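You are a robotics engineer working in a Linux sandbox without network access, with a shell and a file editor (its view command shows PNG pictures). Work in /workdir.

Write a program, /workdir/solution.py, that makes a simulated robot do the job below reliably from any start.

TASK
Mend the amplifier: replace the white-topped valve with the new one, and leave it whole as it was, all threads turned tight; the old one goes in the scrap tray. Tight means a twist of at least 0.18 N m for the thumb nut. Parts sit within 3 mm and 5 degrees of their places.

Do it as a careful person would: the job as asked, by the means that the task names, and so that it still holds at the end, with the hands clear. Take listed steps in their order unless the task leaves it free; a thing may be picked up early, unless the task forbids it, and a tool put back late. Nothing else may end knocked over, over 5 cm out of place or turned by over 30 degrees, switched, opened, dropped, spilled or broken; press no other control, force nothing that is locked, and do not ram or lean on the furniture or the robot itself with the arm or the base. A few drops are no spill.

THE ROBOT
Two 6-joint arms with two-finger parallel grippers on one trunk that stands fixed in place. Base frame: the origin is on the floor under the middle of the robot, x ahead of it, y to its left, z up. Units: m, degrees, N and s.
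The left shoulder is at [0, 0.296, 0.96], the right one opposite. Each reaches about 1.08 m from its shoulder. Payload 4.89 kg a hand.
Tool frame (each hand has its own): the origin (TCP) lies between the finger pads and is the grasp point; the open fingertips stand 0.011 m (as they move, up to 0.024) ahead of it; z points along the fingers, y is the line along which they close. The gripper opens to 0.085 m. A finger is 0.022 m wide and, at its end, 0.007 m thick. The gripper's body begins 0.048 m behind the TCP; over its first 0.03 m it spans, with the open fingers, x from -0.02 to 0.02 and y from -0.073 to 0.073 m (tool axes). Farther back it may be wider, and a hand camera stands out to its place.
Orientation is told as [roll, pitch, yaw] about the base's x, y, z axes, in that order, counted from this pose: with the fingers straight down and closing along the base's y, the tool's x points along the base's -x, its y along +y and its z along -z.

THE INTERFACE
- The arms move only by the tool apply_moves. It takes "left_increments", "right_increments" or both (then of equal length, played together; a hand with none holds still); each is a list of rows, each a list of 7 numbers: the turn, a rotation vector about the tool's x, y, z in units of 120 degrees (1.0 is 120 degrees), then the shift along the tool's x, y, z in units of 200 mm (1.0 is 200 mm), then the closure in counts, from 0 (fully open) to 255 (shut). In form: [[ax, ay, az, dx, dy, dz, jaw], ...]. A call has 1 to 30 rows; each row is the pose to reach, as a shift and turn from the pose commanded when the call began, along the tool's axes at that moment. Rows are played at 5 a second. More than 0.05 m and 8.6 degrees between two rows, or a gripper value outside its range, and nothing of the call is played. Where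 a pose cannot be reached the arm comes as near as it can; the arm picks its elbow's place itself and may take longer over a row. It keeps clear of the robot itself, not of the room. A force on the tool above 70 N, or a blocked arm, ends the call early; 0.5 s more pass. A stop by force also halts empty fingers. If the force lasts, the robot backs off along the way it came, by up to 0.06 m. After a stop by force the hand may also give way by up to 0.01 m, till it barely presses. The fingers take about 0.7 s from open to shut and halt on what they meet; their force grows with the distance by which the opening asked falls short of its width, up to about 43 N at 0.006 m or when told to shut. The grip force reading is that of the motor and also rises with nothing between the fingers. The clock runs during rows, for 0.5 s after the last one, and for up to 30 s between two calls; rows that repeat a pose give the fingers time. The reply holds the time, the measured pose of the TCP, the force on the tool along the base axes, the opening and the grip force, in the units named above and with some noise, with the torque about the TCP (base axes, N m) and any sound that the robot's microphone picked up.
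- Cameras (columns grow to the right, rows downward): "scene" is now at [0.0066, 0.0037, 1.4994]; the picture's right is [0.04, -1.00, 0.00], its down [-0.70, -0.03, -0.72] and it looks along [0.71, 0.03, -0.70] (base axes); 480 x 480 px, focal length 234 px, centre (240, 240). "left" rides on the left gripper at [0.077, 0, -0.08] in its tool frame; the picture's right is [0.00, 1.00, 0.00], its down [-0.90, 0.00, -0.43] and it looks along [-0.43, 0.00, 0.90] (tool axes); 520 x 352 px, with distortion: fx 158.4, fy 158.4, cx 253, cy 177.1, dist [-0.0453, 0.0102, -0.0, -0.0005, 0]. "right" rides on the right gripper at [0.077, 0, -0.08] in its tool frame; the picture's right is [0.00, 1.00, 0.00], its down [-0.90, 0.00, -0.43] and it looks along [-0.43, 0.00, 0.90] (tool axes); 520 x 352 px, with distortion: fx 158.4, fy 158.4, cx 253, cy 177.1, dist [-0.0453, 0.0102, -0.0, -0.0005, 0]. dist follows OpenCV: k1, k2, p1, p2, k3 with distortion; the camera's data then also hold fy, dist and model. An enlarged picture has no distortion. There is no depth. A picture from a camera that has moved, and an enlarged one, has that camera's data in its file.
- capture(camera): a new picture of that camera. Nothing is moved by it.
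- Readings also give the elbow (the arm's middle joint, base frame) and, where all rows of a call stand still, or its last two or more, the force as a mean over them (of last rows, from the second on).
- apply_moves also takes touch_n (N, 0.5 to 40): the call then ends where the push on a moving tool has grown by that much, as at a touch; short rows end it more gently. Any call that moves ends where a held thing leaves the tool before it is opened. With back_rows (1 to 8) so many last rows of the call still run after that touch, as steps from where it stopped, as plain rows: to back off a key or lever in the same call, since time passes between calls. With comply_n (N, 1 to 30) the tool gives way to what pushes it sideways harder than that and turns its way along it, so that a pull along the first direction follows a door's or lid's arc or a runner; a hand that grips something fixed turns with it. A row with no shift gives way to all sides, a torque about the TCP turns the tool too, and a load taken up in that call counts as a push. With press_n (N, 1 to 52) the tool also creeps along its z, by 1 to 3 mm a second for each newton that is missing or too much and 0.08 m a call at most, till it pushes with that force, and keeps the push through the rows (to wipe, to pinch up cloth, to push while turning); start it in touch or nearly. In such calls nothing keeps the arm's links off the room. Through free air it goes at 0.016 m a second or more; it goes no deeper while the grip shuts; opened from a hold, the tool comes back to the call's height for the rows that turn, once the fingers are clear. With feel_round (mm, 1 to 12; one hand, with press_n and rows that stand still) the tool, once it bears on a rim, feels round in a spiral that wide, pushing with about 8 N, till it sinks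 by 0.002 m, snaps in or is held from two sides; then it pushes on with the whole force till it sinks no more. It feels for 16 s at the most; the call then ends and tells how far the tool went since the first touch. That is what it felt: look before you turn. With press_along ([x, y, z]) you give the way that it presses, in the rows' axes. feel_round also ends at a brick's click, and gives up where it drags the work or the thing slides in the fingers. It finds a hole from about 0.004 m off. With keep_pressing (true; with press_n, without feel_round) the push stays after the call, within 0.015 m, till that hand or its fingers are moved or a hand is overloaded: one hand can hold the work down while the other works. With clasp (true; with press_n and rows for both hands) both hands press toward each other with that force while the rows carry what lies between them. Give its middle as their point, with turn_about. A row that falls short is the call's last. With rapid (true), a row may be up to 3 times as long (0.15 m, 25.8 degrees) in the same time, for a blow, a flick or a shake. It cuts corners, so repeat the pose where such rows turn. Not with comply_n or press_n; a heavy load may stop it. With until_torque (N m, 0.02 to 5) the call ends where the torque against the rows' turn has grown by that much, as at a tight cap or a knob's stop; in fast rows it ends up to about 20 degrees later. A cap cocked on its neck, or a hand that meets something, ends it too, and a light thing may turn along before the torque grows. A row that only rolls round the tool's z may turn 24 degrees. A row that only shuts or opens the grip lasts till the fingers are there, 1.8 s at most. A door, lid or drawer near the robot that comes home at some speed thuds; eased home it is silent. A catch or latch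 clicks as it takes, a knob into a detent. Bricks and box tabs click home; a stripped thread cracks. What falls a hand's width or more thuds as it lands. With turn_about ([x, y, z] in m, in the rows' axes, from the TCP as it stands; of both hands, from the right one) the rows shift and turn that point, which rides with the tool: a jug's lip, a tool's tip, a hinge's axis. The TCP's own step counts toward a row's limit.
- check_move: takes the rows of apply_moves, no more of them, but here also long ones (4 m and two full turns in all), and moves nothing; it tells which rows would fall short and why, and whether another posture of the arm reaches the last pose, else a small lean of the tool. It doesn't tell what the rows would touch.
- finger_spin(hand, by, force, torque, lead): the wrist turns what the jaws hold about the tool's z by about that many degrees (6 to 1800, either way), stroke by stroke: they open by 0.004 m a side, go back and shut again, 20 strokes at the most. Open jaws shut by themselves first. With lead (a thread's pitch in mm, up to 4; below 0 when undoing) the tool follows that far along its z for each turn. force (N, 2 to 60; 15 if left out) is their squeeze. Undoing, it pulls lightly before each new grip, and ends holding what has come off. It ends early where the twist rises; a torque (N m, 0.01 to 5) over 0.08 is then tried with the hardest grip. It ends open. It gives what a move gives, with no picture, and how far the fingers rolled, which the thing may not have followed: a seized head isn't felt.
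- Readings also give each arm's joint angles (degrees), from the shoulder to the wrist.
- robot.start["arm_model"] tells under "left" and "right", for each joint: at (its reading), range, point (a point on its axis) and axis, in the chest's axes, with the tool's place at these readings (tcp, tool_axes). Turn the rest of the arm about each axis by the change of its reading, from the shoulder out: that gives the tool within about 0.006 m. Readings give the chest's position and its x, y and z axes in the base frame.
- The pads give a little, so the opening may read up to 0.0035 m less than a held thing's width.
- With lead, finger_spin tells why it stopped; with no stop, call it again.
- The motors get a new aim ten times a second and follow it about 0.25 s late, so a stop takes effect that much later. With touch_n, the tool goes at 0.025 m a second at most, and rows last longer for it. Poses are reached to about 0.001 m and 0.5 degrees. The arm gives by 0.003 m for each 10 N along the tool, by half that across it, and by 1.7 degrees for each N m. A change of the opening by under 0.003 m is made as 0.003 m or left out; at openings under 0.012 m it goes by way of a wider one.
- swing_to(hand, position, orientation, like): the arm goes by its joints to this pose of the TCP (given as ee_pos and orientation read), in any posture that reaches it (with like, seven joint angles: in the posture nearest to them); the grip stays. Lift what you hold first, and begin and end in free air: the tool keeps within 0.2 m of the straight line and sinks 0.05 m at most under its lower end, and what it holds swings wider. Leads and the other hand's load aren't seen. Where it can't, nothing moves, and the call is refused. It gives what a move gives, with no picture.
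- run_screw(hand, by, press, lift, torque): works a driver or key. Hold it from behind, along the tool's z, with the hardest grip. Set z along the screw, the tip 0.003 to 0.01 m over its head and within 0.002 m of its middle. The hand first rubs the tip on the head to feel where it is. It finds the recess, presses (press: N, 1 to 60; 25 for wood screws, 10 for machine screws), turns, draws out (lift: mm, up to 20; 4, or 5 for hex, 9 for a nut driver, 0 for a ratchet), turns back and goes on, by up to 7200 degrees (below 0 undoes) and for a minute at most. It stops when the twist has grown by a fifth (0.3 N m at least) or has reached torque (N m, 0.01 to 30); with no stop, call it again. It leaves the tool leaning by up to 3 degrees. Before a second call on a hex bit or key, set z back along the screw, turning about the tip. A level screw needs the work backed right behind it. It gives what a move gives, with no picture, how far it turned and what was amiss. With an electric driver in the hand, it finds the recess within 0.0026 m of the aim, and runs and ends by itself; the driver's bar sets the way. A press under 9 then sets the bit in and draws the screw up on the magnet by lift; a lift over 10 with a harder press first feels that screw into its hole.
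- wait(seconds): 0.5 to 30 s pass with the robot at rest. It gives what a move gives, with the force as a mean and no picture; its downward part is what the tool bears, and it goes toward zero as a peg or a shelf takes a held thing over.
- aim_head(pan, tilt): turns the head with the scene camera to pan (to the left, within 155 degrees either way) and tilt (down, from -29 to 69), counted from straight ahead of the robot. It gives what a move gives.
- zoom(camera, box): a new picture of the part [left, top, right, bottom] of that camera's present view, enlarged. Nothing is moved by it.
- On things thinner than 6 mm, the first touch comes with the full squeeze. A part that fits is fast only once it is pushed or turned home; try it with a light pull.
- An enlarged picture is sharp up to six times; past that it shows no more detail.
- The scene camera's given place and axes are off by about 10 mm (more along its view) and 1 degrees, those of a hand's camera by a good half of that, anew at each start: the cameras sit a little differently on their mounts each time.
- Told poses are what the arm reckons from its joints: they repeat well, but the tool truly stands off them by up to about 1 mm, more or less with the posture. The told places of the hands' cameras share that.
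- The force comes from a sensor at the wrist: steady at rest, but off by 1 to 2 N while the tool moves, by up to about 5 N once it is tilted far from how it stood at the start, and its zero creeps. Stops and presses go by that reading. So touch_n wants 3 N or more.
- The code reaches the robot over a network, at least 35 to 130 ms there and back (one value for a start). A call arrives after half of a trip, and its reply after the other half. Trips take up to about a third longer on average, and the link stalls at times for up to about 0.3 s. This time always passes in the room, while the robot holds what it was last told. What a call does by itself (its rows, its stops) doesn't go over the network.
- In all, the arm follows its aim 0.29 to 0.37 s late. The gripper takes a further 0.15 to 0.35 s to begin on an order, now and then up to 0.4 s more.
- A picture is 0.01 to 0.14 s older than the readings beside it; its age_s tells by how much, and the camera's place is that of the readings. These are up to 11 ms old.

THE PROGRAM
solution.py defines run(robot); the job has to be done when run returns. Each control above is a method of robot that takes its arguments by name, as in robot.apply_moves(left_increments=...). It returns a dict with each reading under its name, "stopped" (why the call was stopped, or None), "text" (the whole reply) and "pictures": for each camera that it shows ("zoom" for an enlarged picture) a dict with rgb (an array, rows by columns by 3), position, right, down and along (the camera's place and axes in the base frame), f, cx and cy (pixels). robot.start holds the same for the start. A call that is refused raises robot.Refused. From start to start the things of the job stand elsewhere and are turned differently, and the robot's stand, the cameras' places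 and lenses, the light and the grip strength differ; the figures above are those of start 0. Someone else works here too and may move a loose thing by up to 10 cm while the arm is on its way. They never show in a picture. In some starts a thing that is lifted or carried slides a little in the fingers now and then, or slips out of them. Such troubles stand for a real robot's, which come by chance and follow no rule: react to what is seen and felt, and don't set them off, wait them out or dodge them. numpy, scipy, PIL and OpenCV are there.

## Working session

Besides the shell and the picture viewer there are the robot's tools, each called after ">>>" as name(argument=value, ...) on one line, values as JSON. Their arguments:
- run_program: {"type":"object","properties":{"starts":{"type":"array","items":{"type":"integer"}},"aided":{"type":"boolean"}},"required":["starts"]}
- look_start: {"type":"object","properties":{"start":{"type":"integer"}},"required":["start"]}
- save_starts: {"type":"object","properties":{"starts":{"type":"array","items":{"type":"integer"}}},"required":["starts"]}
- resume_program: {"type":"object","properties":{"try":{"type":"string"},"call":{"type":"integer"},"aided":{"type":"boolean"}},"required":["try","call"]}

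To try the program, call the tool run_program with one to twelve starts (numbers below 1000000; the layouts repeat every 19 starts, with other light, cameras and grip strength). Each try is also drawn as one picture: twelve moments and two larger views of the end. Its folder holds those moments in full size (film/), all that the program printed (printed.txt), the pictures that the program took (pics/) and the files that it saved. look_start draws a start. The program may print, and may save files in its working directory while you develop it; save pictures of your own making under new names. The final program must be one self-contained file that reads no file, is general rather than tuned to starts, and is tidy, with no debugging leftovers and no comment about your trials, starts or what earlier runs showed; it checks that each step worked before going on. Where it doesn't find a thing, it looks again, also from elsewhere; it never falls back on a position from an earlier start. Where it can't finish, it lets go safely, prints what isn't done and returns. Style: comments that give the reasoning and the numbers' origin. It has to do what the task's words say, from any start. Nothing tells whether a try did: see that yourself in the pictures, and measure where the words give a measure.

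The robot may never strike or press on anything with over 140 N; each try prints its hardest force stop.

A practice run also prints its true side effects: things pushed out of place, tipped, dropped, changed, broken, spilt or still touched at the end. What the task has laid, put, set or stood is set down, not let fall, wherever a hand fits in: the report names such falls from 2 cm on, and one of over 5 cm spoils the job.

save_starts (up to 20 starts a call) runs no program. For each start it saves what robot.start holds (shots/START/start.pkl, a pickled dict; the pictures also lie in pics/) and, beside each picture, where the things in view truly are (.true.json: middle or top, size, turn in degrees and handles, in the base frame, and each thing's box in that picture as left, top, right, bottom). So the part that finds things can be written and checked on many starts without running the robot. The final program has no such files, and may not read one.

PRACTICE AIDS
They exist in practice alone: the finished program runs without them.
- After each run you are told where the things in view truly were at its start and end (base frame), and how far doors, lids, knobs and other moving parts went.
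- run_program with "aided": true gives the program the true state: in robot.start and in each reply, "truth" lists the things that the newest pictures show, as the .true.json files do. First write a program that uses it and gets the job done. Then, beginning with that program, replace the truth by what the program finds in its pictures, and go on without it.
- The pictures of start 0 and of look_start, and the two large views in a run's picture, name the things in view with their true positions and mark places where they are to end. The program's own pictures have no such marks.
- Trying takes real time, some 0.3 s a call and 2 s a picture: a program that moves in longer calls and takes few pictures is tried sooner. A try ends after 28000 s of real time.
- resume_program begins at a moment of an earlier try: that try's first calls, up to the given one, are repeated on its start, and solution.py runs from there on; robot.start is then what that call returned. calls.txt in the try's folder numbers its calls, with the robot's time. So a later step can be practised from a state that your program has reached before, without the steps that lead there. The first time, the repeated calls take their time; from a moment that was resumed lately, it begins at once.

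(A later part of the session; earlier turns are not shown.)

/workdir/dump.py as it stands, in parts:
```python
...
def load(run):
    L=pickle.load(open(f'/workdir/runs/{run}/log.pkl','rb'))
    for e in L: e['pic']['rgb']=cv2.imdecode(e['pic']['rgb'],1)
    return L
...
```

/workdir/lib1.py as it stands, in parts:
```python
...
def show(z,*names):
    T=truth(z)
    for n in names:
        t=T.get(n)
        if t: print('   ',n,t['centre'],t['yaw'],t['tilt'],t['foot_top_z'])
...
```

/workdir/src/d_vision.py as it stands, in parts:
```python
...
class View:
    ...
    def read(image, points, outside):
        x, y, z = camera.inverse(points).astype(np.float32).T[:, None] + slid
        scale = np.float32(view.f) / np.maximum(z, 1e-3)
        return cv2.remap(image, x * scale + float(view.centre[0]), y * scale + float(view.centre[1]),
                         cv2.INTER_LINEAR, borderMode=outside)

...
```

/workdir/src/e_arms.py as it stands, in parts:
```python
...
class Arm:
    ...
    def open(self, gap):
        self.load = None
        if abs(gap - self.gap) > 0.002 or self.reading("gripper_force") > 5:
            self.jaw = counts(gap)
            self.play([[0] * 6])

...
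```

>>> run_program(starts=[162,163,164,165,166,167,168,169,170,173,174,175], aided=true)

```text
start 162: the program ran to its end; ended at 596 s after 301 calls; force stops 0; side effects: none; picture: runs/053_start162/film.png
truly, at the start (base frame, m): guitar amplifier middle [0.661, -0.138, 0.926], turned -99.0 degrees; valve cage middle [0.64, -0.134, 0.948], turned -99.0 degrees; brown output valve middle [0.633, -0.177, 0.934], turned -99.0 degrees; new valve middle [0.608, 0.08, 0.904], turned -100.0 degrees; thumb nut middle [0.64, -0.134, 0.998], turned -99.0 degrees; white-topped valve middle [0.647, -0.092, 0.937], turned -99.0 degrees; scrap top [0.671, 0.234, 0.854], turned -96.0 degrees; valve holder middle [0.608, 0.08, 0.861], turned -100.0 degrees; scrap tray middle [0.671, 0.234, 0.865], turned -96.0 degrees
truly, at the end (base frame, m): guitar amplifier middle [0.661, -0.138, 0.926], turned -99.0 degrees; valve cage middle [0.639, -0.134, 0.948], turned -100.0 degrees; brown output valve middle [0.633, -0.177, 0.934], turned -99.0 degrees; new valve middle [0.647, -0.092, 0.937], turned -99.0 degrees; thumb nut middle [0.64, -0.134, 0.998], turned -14.0 degrees; white-topped valve middle [0.67, 0.237, 0.87], turned 72.0 degrees; scrap top [0.671, 0.234, 0.854], turned -96.0 degrees
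truly, parts that move: tuner power key slides from 0 (shut) to 2 (open) mm: -0 at the start, -0 to -0 on the way, -0 at the end; a string tuning key turns from -3600 (shut) to 1080 (open) degrees: 0 at the start, 0 to 0 on the way, 0 at the end; d string tuning key turns from -3600 (shut) to 1080 (open) degrees: 0 at the start, 0 to 0 on the way, 0 at the end
INJ take_off 20 / 24
INJ put_nut_ 12 / 30
403.8 put_nut_back/start_nut/carry_nut ['heard: thud']
INJ put_nut_ 8 / 28
438.5 put_nut_back/start_nut/carry_nut/carry ['heard: thud']
The amplifier is mended.
time 596.4

start 163: the program ran to its end; ended at 663 s after 333 calls; force stops 0; side effects: none; picture: runs/053_start163/film.png
truly, at the start (base frame, m): guitar amplifier middle [0.736, -0.122, 0.926], turned -99.0 degrees; valve cage middle [0.715, -0.118, 0.948], turned -99.0 degrees; brown output valve middle [0.709, -0.161, 0.934], turned -99.0 degrees; new valve middle [0.828, 0.114, 0.904], turned -64.0 degrees; thumb nut middle [0.715, -0.118, 0.998], turned -99.0 degrees; white-topped valve middle [0.722, -0.076, 0.937], turned -99.0 degrees; scrap top [0.821, 0.272, 0.854], turned -57.0 degrees
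truly, at the end (base frame, m): guitar amplifier middle [0.736, -0.121, 0.926], turned -99.0 degrees; valve cage middle [0.716, -0.118, 0.948], turned -99.0 degrees; brown output valve middle [0.709, -0.161, 0.934], turned -99.0 degrees; new valve middle [0.722, -0.076, 0.937], turned -99.0 degrees; thumb nut middle [0.715, -0.118, 0.998], turned -46.0 degrees; white-topped valve middle [0.82, 0.273, 0.87], turned 123.0 degrees; scrap top [0.821, 0.272, 0.854], turned -57.0 degrees
truly, parts that move: tuner power key slides from 0 (shut) to 2 (open) mm: -0 at the start, -0 to -0 on the way, -0 at the end; low e string tuning key turns from -3600 (shut) to 1080 (open) degrees: 0 at the start, 0 to 0 on the way, 0 at the end; a string tuning key turns from -3600 (shut) to 1080 (open) degrees: 0 at the start, 0 to 0 on the way, 0 at the end; d string tuning key turns from -3600 (shut) to 1080 (open) degrees: 0 at the start, 0 to 0 on the way, 0 at the end
INJ take_off 19 / 24
322.3 put_cage_back/seat_cage/carry_cage ['stopped in row 6 (right hand): the held thing left the tool; the commanded ']
INJ put_nut_ 10 / 30
INJ put_nut_ 9 / 30
The amplifier is mended.
time 663.2

start 164: the program ran to its end; ended at 149 s after 79 calls; force stops 0; side effects: va nut on the floor; picture: runs/053_start164/film.png
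truly, at the start (base frame, m): guitar amplifier middle [0.45, -0.125, 0.926], turned -89.0 degrees; valve cage middle [0.429, -0.125, 0.948], turned -89.0 degrees; brown output valve middle [0.43, -0.168, 0.934], turned -89.0 degrees; new valve middle [0.493, 0.102, 0.904], turned -116.0 degrees; thumb nut middle [0.429, -0.125, 0.998], turned -89.0 degrees; white-topped valve middle [0.428, -0.082, 0.937], turned -89.0 degrees; scrap top [0.5, 0.325, 0.854], turned -98.0 degrees; valve holder middle [0.493, 0.102, 0.861], turned -116.0 degrees; scrap tray middle [0.5, 0.325, 0.865], turned -98.0 degrees; guitar pick middle [0.659, -0.225, 0.857], turned -70.0 degrees; guitar pick middle [0.69, -0.256, 0.857], turned -30.0 degrees; offcut dish middle [0.705, 0.07, 0.871], turned -90.0 degrees
truly, at the end (base frame, m): guitar amplifier middle [0.45, -0.125, 0.926], turned -89.0 degrees; valve cage middle [0.429, -0.125, 0.948], turned -89.0 degrees; brown output valve middle [0.43, -0.168, 0.934], turned -89.0 degrees; new valve middle [0.493, 0.102, 0.904], turned -116.0 degrees; thumb nut middle [0.19, -0.205, 0.007], turned -167.0 degrees; white-topped valve middle [0.428, -0.082, 0.937], turned -89.0 degrees; scrap top [0.5, 0.325, 0.854], turned -98.0 degrees; scrap tray middle [0.5, 0.325, 0.865], turned -98.0 degrees
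truly, parts that move: tuner power key slides from 0 (shut) to 2 (open) mm: -0 at the start, -0 to -0 on the way, -0 at the end; a string tuning key turns from -3600 (shut) to 1080 (open) degrees: 0 at the start, 0 to 0 on the way, 0 at the end; low e string tuning key turns from -3600 (shut) to 1080 (open) degrees: 0 at the start, 0 to 0 on the way, 0 at the end; d string tuning key turns from -3600 (shut) to 1080 (open) degrees: 0 at the start, 0 to 0 on the way, 0 at the end
138.4 take_off_nut/unscrew_nut/stroke_start ['heard: thud, thud']
GAVE UP Trouble('the nut is not between the fingers') ['run:1917', 'take_off_nut:1384', 'unscrew_nut:1392']
Stopped, because the nut is not between the fingers. Not done: take off the thumb nut; take off the cage; put the white-topped valve in the tray; fit the new valve; put the cage back; put the nut back and tighten it.
time 149.3

start 165: the program ran to its end; ended at 406 s after 121 calls; force stops 0; side effects: va nut on the floor; picture: runs/053_start165/film.png
truly, at the start (base frame, m): guitar amplifier middle [0.551, -0.242, 0.926], turned -93.0 degrees; valve cage middle [0.53, -0.241, 0.948], turned -93.0 degrees; brown output valve middle [0.527, -0.284, 0.934], turned -93.0 degrees; new valve middle [0.601, 0.086, 0.904], turned -115.0 degrees; thumb nut middle [0.53, -0.241, 0.998], turned -93.0 degrees; white-topped valve middle [0.532, -0.198, 0.937], turned -93.0 degrees; scrap top [0.584, 0.251, 0.854], turned -76.0 degrees; valve holder middle [0.601, 0.086, 0.861], turned -115.0 degrees
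truly, at the end (base frame, m): guitar amplifier middle [0.551, -0.242, 0.926], turned -93.0 degrees; valve cage middle [0.53, -0.241, 0.948], turned -93.0 degrees; brown output valve middle [0.527, -0.284, 0.934], turned -93.0 degrees; new valve middle [0.601, 0.086, 0.904], turned -115.0 degrees; thumb nut middle [0.436, -0.92, 0.007], turned 92.0 degrees; white-topped valve middle [0.532, -0.198, 0.937], turned -93.0 degrees; scrap top [0.584, 0.251, 0.854], turned -76.0 degrees; scrap tray middle [0.584, 0.251, 0.865], turned -76.0 degrees
truly, parts that move: tuner power key slides from 0 (shut) to 2 (open) mm: -0 at the start, -0 to -0 on the way, -0 at the end; low e string tuning key turns from -3600 (shut) to 1080 (open) degrees: 0 at the start, 0 to 0 on the way, 0 at the end; a string tuning key turns from -3600 (shut) to 1080 (open) degrees: 0 at the start, 0 to 0 on the way, 0 at the end; d string tuning key turns from -3600 (shut) to 1080 (open) degrees: 0 at the start, 0 to 0 on the way, 0 at the end
INJ take_off 23 / 30
138.8 take_off_nut/unscrew_nut/park_nut/carry_nut ['heard: thud, thud, thud']
GAVE UP Trouble('the nut is not to be seen') ['run:1917', 'take_off_nut:1384', 'unscrew_nut:1403', 'g:2018', 'find_nut:1503']
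Stopped, because the nut is not to be seen. Not done: take off the thumb nut; take off the cage; put the white-topped valve in the tray; fit the new valve; put the cage back; put the nut back and tighten it.
time 406.4

start 166: the program ran to its end; ended at 864 s after 402 calls; force stops 0; side effects: none; picture: runs/053_start166/film.png
truly, at the start (base frame, m): guitar amplifier middle [0.67, -0.139, 0.926], turned -105.0 degrees; valve cage middle [0.65, -0.134, 0.948], turned -105.0 degrees; brown output valve middle [0.639, -0.175, 0.934], turned -105.0 degrees; new valve middle [0.7, 0.148, 0.904], turned -67.0 degrees; thumb nut middle [0.65, -0.134, 0.998], turned -105.0 degrees; white-topped valve middle [0.661, -0.092, 0.937], turned -105.0 degrees; scrap top [0.702, 0.31, 0.854], turned -107.0 degrees; valve holder middle [0.7, 0.148, 0.861], turned -67.0 degrees; scrap tray middle [0.702, 0.31, 0.865], turned -107.0 degrees
truly, at the end (base frame, m): guitar amplifier middle [0.67, -0.139, 0.926], turned -105.0 degrees; valve cage middle [0.651, -0.133, 0.948], turned -105.0 degrees; brown output valve middle [0.639, -0.175, 0.934], turned -105.0 degrees; new valve middle [0.661, -0.092, 0.937], turned -105.0 degrees; thumb nut middle [0.65, -0.134, 0.998], turned -23.0 degrees; white-topped valve middle [0.704, 0.314, 0.87], turned 72.0 degrees; scrap top [0.702, 0.31, 0.854], turned -107.0 degrees
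truly, parts that move: tuner power key slides from 0 (shut) to 2 (open) mm: -0 at the start, -0 to -0 on the way, -0 at the end; low e string tuning key turns from -3600 (shut) to 1080 (open) degrees: 0 at the start, 0 to 0 on the way, 0 at the end; a string tuning key turns from -3600 (shut) to 1080 (open) degrees: 0 at the start, 0 to 0 on the way, 0 at the end; d string tuning key turns from -3600 (shut) to 1080 (open) degrees: 0 at the start, 0 to 0 on the way, 0 at the end
INJ take_off 18 / 24
INJ put_nut_ 17 / 30
376.9 put_nut_back/start_nut/carry_nut ['heard: thud']
INJ put_nut_ 14 / 28
451.9 put_nut_back/start_nut/carry_nut/carry ['heard: thud']
688.3 put_nut_back/start_nut/carry_nut ['stopped in row 9 (right hand): the held thing left the tool; the commanded ']
The amplifier is mended.
time 864.0

start 167: the program ran to its end; ended at 889 s after 467 calls; force stops 0; side effects: none; picture: runs/053_start167/film.png
truly, at the start (base frame, m): guitar amplifier middle [0.711, -0.137, 0.926], turned -103.0 degrees; valve cage middle [0.691, -0.133, 0.948], turned -103.0 degrees; brown output valve middle [0.681, -0.175, 0.934], turned -103.0 degrees; new valve middle [0.74, 0.084, 0.904], turned -89.0 degrees; thumb nut middle [0.691, -0.133, 0.998], turned -103.0 degrees; white-topped valve middle [0.7, -0.091, 0.937], turned -103.0 degrees; scrap top [0.698, 0.21, 0.854], turned -86.0 degrees
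truly, at the end (base frame, m): guitar amplifier middle [0.711, -0.137, 0.926], turned -103.0 degrees; valve cage middle [0.691, -0.133, 0.948], turned -103.0 degrees; brown output valve middle [0.681, -0.175, 0.934], turned -103.0 degrees; new valve middle [0.7, -0.091, 0.937], turned -103.0 degrees; thumb nut middle [0.691, -0.133, 0.998], turned 68.0 degrees; white-topped valve middle [0.695, 0.205, 0.87], turned 103.0 degrees; scrap top [0.698, 0.21, 0.854], turned -86.0 degrees
truly, parts that move: tuner power key slides from 0 (shut) to 2 (open) mm: -0 at the start, -0 to -0 on the way, -0 at the end; low e string tuning key turns from -3600 (shut) to 1080 (open) degrees: 0 at the start, 0 to 0 on the way, 0 at the end; a string tuning key turns from -3600 (shut) to 1080 (open) degrees: 0 at the start, 0 to 0 on the way, 0 at the end; d string tuning key turns from -3600 (shut) to 1080 (open) degrees: 0 at the start, 0 to 0 on the way, 0 at the end
INJ take_off 18 / 24
176.5 f_nut/unscrew_nut/put_nut_aside/park_nut/carry_nut ['stopped in row 21 (right hand): the held thing left the tool; the commanded']
339.3 put_cage_back/seat_cage/carry_cage ['stopped in row 9 (right hand): the held thing left the tool; the commanded ']
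INJ put_nut_ 13 / 30
410.2 put_nut_back/start_nut/carry_nut ['heard: thud']
531.2 put_nut_back/park_nut/carry_nut/carry ['stopped in row 5 (right hand): the held thing left the tool; the commanded ']
INJ put_nut_ 12 / 30
614.4 put_nut_back/start_nut/carry_nut ['stopped in row 5 (right hand): the held thing left the tool; the commanded ']
743.1 put_nut_back/start_nut/carry_nut ['stopped in row 8 (right hand): the held thing left the tool; the commanded ']
The amplifier is mended.
time 888.7

start 168: the program ran to its end; ended at 582 s after 298 calls; force stops 0; side effects: none; picture: runs/053_start168/film.png
truly, at the start (base frame, m): guitar amplifier middle [0.726, -0.029, 0.926], turned -73.0 degrees; valve cage middle [0.706, -0.035, 0.948], turned -73.0 degrees; brown output valve middle [0.718, -0.076, 0.934], turned -73.0 degrees; new valve middle [0.767, 0.179, 0.904], turned -58.0 degrees; white-topped valve middle [0.694, 0.006, 0.937], turned -73.0 degrees; scrap top [0.737, 0.404, 0.854], turned -108.0 degrees
truly, at the end (base frame, m): guitar amplifier middle [0.726, -0.029, 0.926], turned -73.0 degrees; valve cage middle [0.706, -0.035, 0.948], turned -73.0 degrees; brown output valve middle [0.718, -0.076, 0.934], turned -73.0 degrees; new valve middle [0.694, 0.006, 0.937], turned -73.0 degrees; thumb nut middle [0.706, -0.035, 0.998], turned -112.0 degrees; white-topped valve middle [0.737, 0.407, 0.87], turned 71.0 degrees; scrap top [0.737, 0.404, 0.854], turned -108.0 degrees
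truly, parts that move: tuner power key slides from 0 (shut) to 2 (open) mm: -0 at the start, -0 to -0 on the way, -0 at the end; low e string tuning key turns from -3600 (shut) to 1080 (open) degrees: 0 at the start, 0 to 0 on the way, 0 at the end; a string tuning key turns from -3600 (shut) to 1080 (open) degrees: 0 at the start, 0 to 0 on the way, 0 at the end; d string tuning key turns from -3600 (shut) to 1080 (open) degrees: 0 at the start, 0 to 0 on the way, 0 at the end
INJ take_off 22 / 30
224.9 take_off_cage/park_cage/carry_cage ['stopped in row 23 (right hand): the held thing left the tool; the commanded']
INJ put_nut_ 10 / 30
INJ put_nut_ 11 / 30
433.0 put_nut_back/start_nut/carry_nut ['heard: thud']
The amplifier is mended.
time 581.5

start 169: the program ran to its end; ended at 745 s after 372 calls; force stops 0; side effects: none; picture: runs/053_start169/film.png
truly, at the start (base frame, m): guitar amplifier middle [0.704, -0.223, 0.926], turned -98.0 degrees; valve cage middle [0.683, -0.22, 0.948], turned -98.0 degrees; brown output valve middle [0.677, -0.263, 0.934], turned -98.0 degrees; new valve middle [0.773, -0.027, 0.904], turned -111.0 degrees; thumb nut middle [0.683, -0.22, 0.998], turned -98.0 degrees; white-topped valve middle [0.689, -0.178, 0.937], turned -98.0 degrees; scrap top [0.669, 0.232, 0.854], turned -71.0 degrees; scrap tray middle [0.669, 0.232, 0.865], turned -71.0 degrees
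truly, at the end (base frame, m): guitar amplifier middle [0.704, -0.223, 0.926], turned -98.0 degrees; valve cage middle [0.682, -0.22, 0.948], turned -98.0 degrees; brown output valve middle [0.677, -0.263, 0.934], turned -98.0 degrees; new valve middle [0.689, -0.178, 0.937], turned -98.0 degrees; thumb nut middle [0.683, -0.22, 0.998], turned 146.0 degrees; white-topped valve middle [0.667, 0.231, 0.87], turned 109.0 degrees; scrap top [0.669, 0.232, 0.854], turned -71.0 degrees
truly, parts that move: a string tuning key turns from -3600 (shut) to 1080 (open) degrees: 0 at the start, 0 to 0 on the way, 0 at the end; tuner power key slides from 0 (shut) to 2 (open) mm: -0 at the start, -0 to -0 on the way, -0 at the end; low e string tuning key turns from -3600 (shut) to 1080 (open) degrees: 0 at the start, 0 to 0 on the way, 0 at the end; d string tuning key turns from -3600 (shut) to 1080 (open) degrees: 0 at the start, 0 to 0 on the way, 0 at the end
INJ take_off 19 / 24
INJ put_nut_ 9 / 30
INJ put_nut_ 15 / 30
456.7 put_nut_back/start_nut/carry_nut ['heard: thud']
551.0 ke_off_cage/put_nut_aside/park_nut/carry_nut/carry ['heard: thud', 'stopped in row 18 (right hand): the held thing left the tool; the commanded']
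The amplifier is mended.
time 744.7

start 170: the program ran to its end; ended at 719 s after 263 calls; force stops 0; side effects: va nut on the floor; picture: runs/053_start170/film.png
truly, at the start (base frame, m): guitar amplifier middle [0.496, -0.204, 0.926], turned -75.0 degrees; valve cage middle [0.475, -0.209, 0.948], turned -75.0 degrees; brown output valve middle [0.486, -0.251, 0.934], turned -75.0 degrees; new valve middle [0.403, 0.058, 0.904], turned -82.0 degrees; thumb nut middle [0.475, -0.209, 0.998], turned -75.0 degrees; white-topped valve middle [0.464, -0.167, 0.937], turned -75.0 degrees; scrap top [0.546, 0.202, 0.854], turned -86.0 degrees; valve holder middle [0.403, 0.058, 0.861], turned -82.0 degrees; scrap tray middle [0.546, 0.202, 0.865], turned -86.0 degrees
truly, at the end (base frame, m): guitar amplifier middle [0.496, -0.204, 0.926], turned -75.0 degrees; valve cage middle [0.475, -0.209, 0.948], turned -75.0 degrees; brown output valve middle [0.486, -0.251, 0.934], turned -75.0 degrees; new valve middle [0.464, -0.167, 0.937], turned -75.0 degrees; thumb nut middle [0.279, -0.706, 0.007], turned 167.0 degrees; white-topped valve middle [0.543, 0.205, 0.87], turned 94.0 degrees; scrap top [0.546, 0.202, 0.854], turned -86.0 degrees; scrap tray middle [0.546, 0.202, 0.865], turned -86.0 degrees
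truly, parts that move: a string tuning key turns from -3600 (shut) to 1080 (open) degrees: 0 at the start, 0 to 0 on the way, 0 at the end; tuner power key slides from 0 (shut) to 2 (open) mm: -0 at the start, -0 to -0 on the way, -0 at the end; low e string tuning key turns from -3600 (shut) to 1080 (open) degrees: 0 at the start, 0 to 0 on the way, 0 at the end; d string tuning key turns from -3600 (shut) to 1080 (open) degrees: 0 at the start, 0 to 0 on the way, 0 at the end; bit case lid turns from 0 (shut) to 180 (open) degrees: 180 at the start, 180 to 180 on the way, 180 at the end
INJ take_off 23 / 30
139.5 take_off_nut/unscrew_nut/park_nut/carry_nut ['heard: thud']
INJ put_nut_ 13 / 24
350.6 put_nut_back/start_nut/carry_nut/carry ['heard: thud, thud, thud']
GAVE UP Trouble('the nut is not to be seen') ['put_nut_back:1512', 'pick:1136', 'watch:1071', 'g:2018', 'find_nut:1503']
Stopped, because the nut is not to be seen. Not done: put the nut back and tighten it.
time 718.9

start 173: the program ran to its end; ended at 663 s after 328 calls; force stops 0; side effects: none; picture: runs/053_start173/film.png
truly, at the start (base frame, m): guitar amplifier middle [0.637, -0.14, 0.926], turned -78.0 degrees; valve cage middle [0.617, -0.145, 0.948], turned -78.0 degrees; brown output valve middle [0.626, -0.187, 0.934], turned -78.0 degrees; new valve middle [0.78, 0.091, 0.904], turned -94.0 degrees; thumb nut middle [0.617, -0.145, 0.998], turned -78.0 degrees; white-topped valve middle [0.608, -0.103, 0.937], turned -78.0 degrees; scrap top [0.677, 0.293, 0.854], turned -120.0 degrees
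truly, at the end (base frame, m): guitar amplifier middle [0.637, -0.14, 0.926], turned -78.0 degrees; valve cage middle [0.617, -0.144, 0.948], turned -78.0 degrees; brown output valve middle [0.626, -0.187, 0.934], turned -78.0 degrees; new valve middle [0.607, -0.103, 0.937], turned -78.0 degrees; thumb nut middle [0.617, -0.145, 0.998], turned -150.0 degrees; white-topped valve middle [0.682, 0.294, 0.87], turned 60.0 degrees; scrap top [0.677, 0.293, 0.854], turned -120.0 degrees
truly, parts that move: tuner power key slides from 0 (shut) to 2 (open) mm: -0 at the start, -0 to -0 on the way, -0 at the end; low e string tuning key turns from -3600 (shut) to 1080 (open) degrees: 0 at the start, 0 to 0 on the way, 0 at the end; a string tuning key turns from -3600 (shut) to 1080 (open) degrees: 0 at the start, 0 to 0 on the way, 0 at the end; d string tuning key turns from -3600 (shut) to 1080 (open) degrees: 0 at the start, 0 to 0 on the way, 0 at the end
INJ take_off 23 / 30
INJ put_nut_ 9 / 30
INJ put_nut_ 14 / 30
411.6 put_nut_back/start_nut/carry_nut ['heard: thud']
The amplifier is mended.
time 662.9

start 174: the program ran to its end; ended at 598 s after 299 calls; force stops 0; side effects: none; picture: runs/053_start174/film.png
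truly, at the start (base frame, m): guitar amplifier middle [0.678, -0.069, 0.926], turned -114.0 degrees; valve cage middle [0.659, -0.061, 0.948], turned -114.0 degrees; brown output valve middle [0.642, -0.1, 0.934], turned -114.0 degrees; new valve middle [0.667, 0.138, 0.904], turned -82.0 degrees; thumb nut middle [0.659, -0.061, 0.998], turned -114.0 degrees; white-topped valve middle [0.676, -0.021, 0.937], turned -114.0 degrees; scrap top [0.746, 0.277, 0.854], turned -78.0 degrees; valve holder middle [0.667, 0.138, 0.861], turned -82.0 degrees
truly, at the end (base frame, m): guitar amplifier middle [0.678, -0.069, 0.926], turned -114.0 degrees; valve cage middle [0.659, -0.061, 0.948], turned -114.0 degrees; brown output valve middle [0.642, -0.1, 0.934], turned -114.0 degrees; new valve middle [0.676, -0.021, 0.937], turned -114.0 degrees; thumb nut middle [0.659, -0.061, 0.998], turned 31.0 degrees; white-topped valve middle [0.748, 0.276, 0.87], turned 101.0 degrees; scrap top [0.746, 0.277, 0.854], turned -78.0 degrees
truly, parts that move: a string tuning key turns from -3600 (shut) to 1080 (open) degrees: 0 at the start, 0 to 0 on the way, 0 at the end; d string tuning key turns from -3600 (shut) to 1080 (open) degrees: 0 at the start, 0 to 0 on the way, 0 at the end; tuner power key slides from 0 (shut) to 2 (open) mm: -0 at the start, -0 to -0 on the way, -0 at the end; low e string tuning key turns from -3600 (shut) to 1080 (open) degrees: 0 at the start, 0 to 0 on the way, 0 at the end
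INJ take_off 19 / 24
INJ put_nut_ 12 / 30
INJ put_nut_ 9 / 30
The amplifier is mended.
time 597.6

start 175: the program ran to its end; ended at 694 s after 327 calls; force stops 0; side effects: none; picture: runs/053_start175/film.png
truly, at the start (base frame, m): guitar amplifier middle [0.65, 0.373, 0.926], turned -49.0 degrees; valve cage middle [0.634, 0.359, 0.948], turned -49.0 degrees; brown output valve middle [0.662, 0.327, 0.934], turned -49.0 degrees; new valve middle [0.497, 0.485, 0.904], turned -47.0 degrees; thumb nut middle [0.634, 0.359, 0.998], turned -49.0 degrees; white-topped valve middle [0.606, 0.392, 0.937], turned -49.0 degrees; scrap top [0.282, 0.647, 0.854], turned -35.0 degrees; valve holder middle [0.497, 0.485, 0.861], turned -47.0 degrees
truly, at the end (base frame, m): guitar amplifier middle [0.65, 0.373, 0.926], turned -49.0 degrees; valve cage middle [0.636, 0.359, 0.948], turned -49.0 degrees; brown output valve middle [0.663, 0.327, 0.934], turned -49.0 degrees; new valve middle [0.606, 0.392, 0.937], turned -49.0 degrees; thumb nut middle [0.634, 0.359, 0.998], turned 82.0 degrees; white-topped valve middle [0.28, 0.644, 0.87], turned -35.0 degrees; scrap top [0.283, 0.646, 0.854], turned -35.0 degrees; valve holder middle [0.497, 0.485, 0.861], turned -47.0 degrees
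truly, parts that move: a string tuning key turns from -3600 (shut) to 1080 (open) degrees: 0 at the start, 0 to 0 on the way, 0 at the end; d string tuning key turns from -3600 (shut) to 1080 (open) degrees: 0 at the start, 0 to 0 on the way, 0 at the end; tuner power key slides from 0 (shut) to 2 (open) mm: -0 at the start, -0 to -0 on the way, -0 at the end; low e string tuning key turns from -3600 (shut) to 1080 (open) degrees: 0 at the start, 0 to 0 on the way, 0 at the end
INJ take_off 24 / 30
147.2 take_off_nut/unscrew_nut/park_nut/carry_nut ['heard: thud']
INJ put_nut_ 17 / 30
412.7 put_nut_back/start_nut/carry_nut ['heard: thud']
INJ put_nut_ 14 / 30
535.7 put_nut_back/start_nut/carry_nut ['heard: thud']
The amplifier is mended.
time 693.5
```

```bash
cd /workdir && python3 show.py 053_start164 move | grep "unscrew" | tail -17 | cut -c1-180; cat > t27.py <<'E'
exec(open('/workdir/show.py').read().split("if __name__")[0])
import collections,os
C=collections.Counter(); rises=[]
for d in sorted(glob.glob('/workdir/runs/04[89]*')+glob.glob('/workdir/runs/05*')):
    L=[e for e in pickle.load(open(d+'/log.pkl','rb')) if e['kind']=='move']; R=[]
    for a,e in zip(L,L[1:]):
        if e['tag']=='take_off_nut/unscrew_nut/is_threaded':
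            h=e['hand']; R.append((round(1000*(e['read'][h+'_ee_pos'][2]-a['read'][h+'_ee_pos'][2]),1),bool(e['stopped'])))
    C[len(R)]+=1; rises.append((d[-3:],[f"{r}{'S' if s else ''}" for r,s in R[-3:]]))
print(C); print(*[f"{a}:{','.join(b)}" for a,b in rises])
E
python3 t27.py
```

```text
75 108.4 unscrew_nut/is_threaded r n6 [428.5 -125.0 1018.2] [-0.1 0.0 176.8] F[0.1 0.7 -0.1] Tz-0.01 g24.0/21 {'touch_n': 4} STOP 
76 109.7 unscrew_nut/stroke_start r n1 [429.0 -126.4 1018.2] [-0.1 0.0 176.8] F[-0.1 0.6 -0.5] Tz0.0 g37.1/0   
77 113.3 unscrew_nut/stroke_start r n14 [429.3 -125.9 1018.4] [0.3 0.1 -133.3] F[-0.2 0.2 -0.2] Tz0.0 g37.1/0   
78 114.2 unscrew_nut/stroke_start r n1 [429.7 -125.8 1017.4] [-0.2 -0.1 -133.1] F[-0.3 0.0 -0.6] Tz0.0 g37.1/0   
79 115.8 unscrew_nut r n1 [428.8 -125.2 1017.4] [-0.3 -0.1 -133.1] F[-2.7 2.0 0.2] Tz-0.03 g25.0/23   
80 119.3 unscrew_nut r n14 [428.5 -125.0 1018.3] [-0.1 -0.3 177.2] F[-2.8 1.3 0.1] Tz-0.04 g24.0/20   
81 120.5 unscrew_nut/is_threaded r n6 [428.5 -125.0 1018.3] [0.1 -0.4 177.4] F[-3.8 1.3 -0.2] Tz-0.03 g24.0/21 {'touch_n': 4} STOP 
82 121.8 unscrew_nut/stroke_start r n1 [429.8 -125.4 1018.5] [-0.1 0.0 176.7] F[0.2 0.0 0.0] Tz-0.01 g37.1/0   
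83 125.4 unscrew_nut/stroke_start r n14 [429.5 -125.8 1018.5] [-0.1 0.2 -133.1] F[0.1 0.2 -0.1] Tz0.01 g37.1/0   
84 126.3 unscrew_nut/stroke_start r n1 [429.4 -126.0 1017.3] [0.0 0.2 -132.9] F[0.2 0.5 -0.1] Tz0.01 g37.1/0   
85 127.6 unscrew_nut r n1 [428.6 -125.3 1017.5] [-0.1 0.2 -132.9] F[-2.5 2.1 0.4] Tz-0.01 g25.0/23   
86 131.4 unscrew_nut r n14 [428.7 -125.5 1018.5] [0.0 -0.2 177.6] F[-2.8 1.1 0.5] Tz0.0 g24.0/21   
87 133.0 unscrew_nut/is_threaded r n6 [429.8 -125.5 1023.4] [0.0 -0.1 177.7] F[-1.0 -0.2 3.4] Tz0.0 g24.0/21 {'touch_n': 4} STOP 
88 134.7 unscrew_nut/stroke_start r n1 [430.0 -125.5 1023.5] [0.0 -0.1 177.6] F[0.0 0.0 0.0] Tz0.01 g37.1/0   
89 138.4 unscrew_nut/stroke_start r n14 [429.6 -125.9 1021.6] [-0.1 -0.1 -133.6] F[-0.3 0.2 -0.3] Tz-0.01 g37.1/0   ['heard: thud, thud']
90 139.3 unscrew_nut/stroke_start r n1 [429.8 -125.7 1018.4] [-0.1 -0.1 -133.5] F[-0.4 0.2 -0.1] Tz0.02 g37.1/0   
91 140.8 unscrew_nut r n1 [429.7 -125.7 1018.4] [-0.1 -0.1 -133.5] F[-0.1 0.1 -0.2] Tz0.01 g17.3/0   
Counter({7: 72})
107:0.0S,0.0S,10.0 108:0.0S,0.0S,10.0 109:0.0S,0.0S,10.2 110:0.0S,0.0S,10.2 111:0.0S,0.0S,9.6 112:0.0S,0.0S,9.4 113:0.0S,0.0S,10.2 114:0.0S,0.0S,10.7 115:0.0S,0.0S,9.3 116:0.0S,0.1S,9.9 117:0.0S,0.0S,10.0 118:0.0S,0.0S,9.5 119:0.0S,0.0S,10.3 120:0.0S,0.0S,10.5 121:0.0S,0.0S,10.5 122:0.0S,0.1S,10.0 123:0.0S,0.0S,10.1 124:0.0S,0.0S,9.5 125:0.0S,0.0S,10.3 126:0.0S,0.0S,10.3 127:0.0S,0.0S,9.5 128:0.0S,0.0S,9.6 137:0.0S,0.0S,9.4 156:0.0S,0.0S,10.0 120:0.0S,0.0S,10.1 122:0.0S,0.0S,9.8 129:0.0S,0.0S,9.9 130:0.0S,0.0S,10.2 131:0.0S,0.0S,10.0 132:0.0S,0.0S,10.0 133:0.0S,0.0S,10.1 134:0.0S,0.0S,9.3 135:0.0S,0.0S,9.6 136:0.0S,0.0S,9.5 138:0.0S,0.0S,9.8 139:0.0S,0.0S,10.0 133:0.0S,0.0S,10.3 140:0.0S,0.0S,10.0 141:0.1S,0.0S,10.4 142:0.0S,0.0S,9.6 143:0.0S,0.0S,10.2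 144:0.0S,0.0S,9.4 145:0.0S,0.0S,10.2 146:0.0S,0.0S,10.0 147:0.0S,0.0S,10.4 148:0.0S,0.0S,9.6 149:0.0S,0.0S,9.9 150:0.0S,0.0S,10.3 133:0.0S,0.0S,10.1 146:0.0S,0.0S,10.1 151:0.0S,0.0S,10.3 152:0.0S,0.0S,9.4 153:0.0S,0.0S,9.6 154:0.0S,0.0S,10.5 155:0.0S,0.0S,10.1 157:0.0S,0.0S,9.9 158:0.0S,0.0S,10.1 159:0.0S,0.0S,10.1 160:0.0S,0.0S,10.1 161:0.0S,0.0S,9.9 162:0.0S,0.0S,9.7 163:0.0S,0.0S,10.0 164:0.0S,0.0S,4.9S 165:0.0S,0.0S,10.5 166:0.0S,0.0S,10.3 167:0.0S,0.0S,9.9 168:0.0S,0.0S,10.0 169:0.0S,0.0S,9.6 170:0.0S,0.0S,9.1 173:0.0S,0.0S,10.3 174:0.0S,0.0S,9.8 175:-0.1S,0.0S,9.8
```

```bash
cd /workdir && ls src && wc -l src/*.py && cat inj.py && cat build.py && cat ed.py
```

```text
a_base.py
b_shapes.py
c_things.py
d_vision.py
e_arms.py
f_job.py
    99 src/a_base.py
   150 src/b_shapes.py
   125 src/c_things.py
   287 src/d_vision.py
   253 src/e_arms.py
  1009 src/f_job.py
  1923 total
INJECT=[('take_off_nut carry_nut',0.72,0.9),('put_nut_back carry_nut',0.3,0.6),('put_nut_back start_nut carry_nut',0.25,0.55)];SEED=3
import sys,glob
def text(parts='abcdefgh'):
    return ''.join(open(f).read() for f in sorted(glob.glob('/workdir/src/[%s]_*.py'%parts)))
if __name__=='__main__':
    t=text()
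    if len(sys.argv)>1:
        for f in sys.argv[1:]: t+='\n\n'+open(f).read()
    open('/workdir/solution.py','w').write(t); compile(t,'solution.py','exec'); print(len(t.split('\n')),'lines')
    import symtable,builtins,re
    top=symtable.symtable(t,'s','exec'); known={s.get_name() for s in top.get_symbols() if s.is_assigned() or s.is_imported() or s.is_namespace()}|set(dir(builtins)); used=set()
    def walk(tb):
        for s in tb.get_symbols():
            if s.is_referenced() and (s.is_global() or tb is top):
                used.add(s.get_name())
                if s.get_name() not in known: print('UNDEFINED',s.get_name(),'in',tb.get_name())
        for c in tb.get_children(): walk(c)
    walk(top)
    base=text(); defs=set(re.findall(r'def (\w+)',base))
    for m in set(re.findall(r'(?:self|arm|view|rig)\.(\w+)\(',base))-defs: print('no method',m)
    if len(sys.argv)==1:
        print('unused',[k for k in known-used-set(dir(builtins)) if k!='run'],[d for d in defs if len(re.findall(r'\b'+d+r'\b',base))<2 and not d.startswith('__') and d!='run'])
import sys,atexit
_F={}; _bad=[]
def _get(f):
    if f not in _F: _F[f]=open('/workdir/src/'+f).read()
    return _F[f]
def rep(f,a,b,n=1):
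    s=_get(f)
    if s.count(a)==0 or (n and s.count(a)!=n): _bad.append(('count',s.count(a),a[:70])); return
    _F[f]=s.replace(a,b)
def between(f,a,b,new):
    s=_get(f)
    if s.count(a)!=1 or (b and b not in s[s.index(a)+1:]): _bad.append(('between',s.count(a),a[:70])); return
    i=s.index(a); j=s.index(b,i+1) if b else len(s); _F[f]=s[:i]+new+s[j:]
def _end():
    import os
    if _bad: print('NOT APPLIED',_bad,flush=True); os._exit(1)
    for f,s in _F.items(): open('/workdir/src/'+f,'w').write(s)
atexit.register(_end)
```

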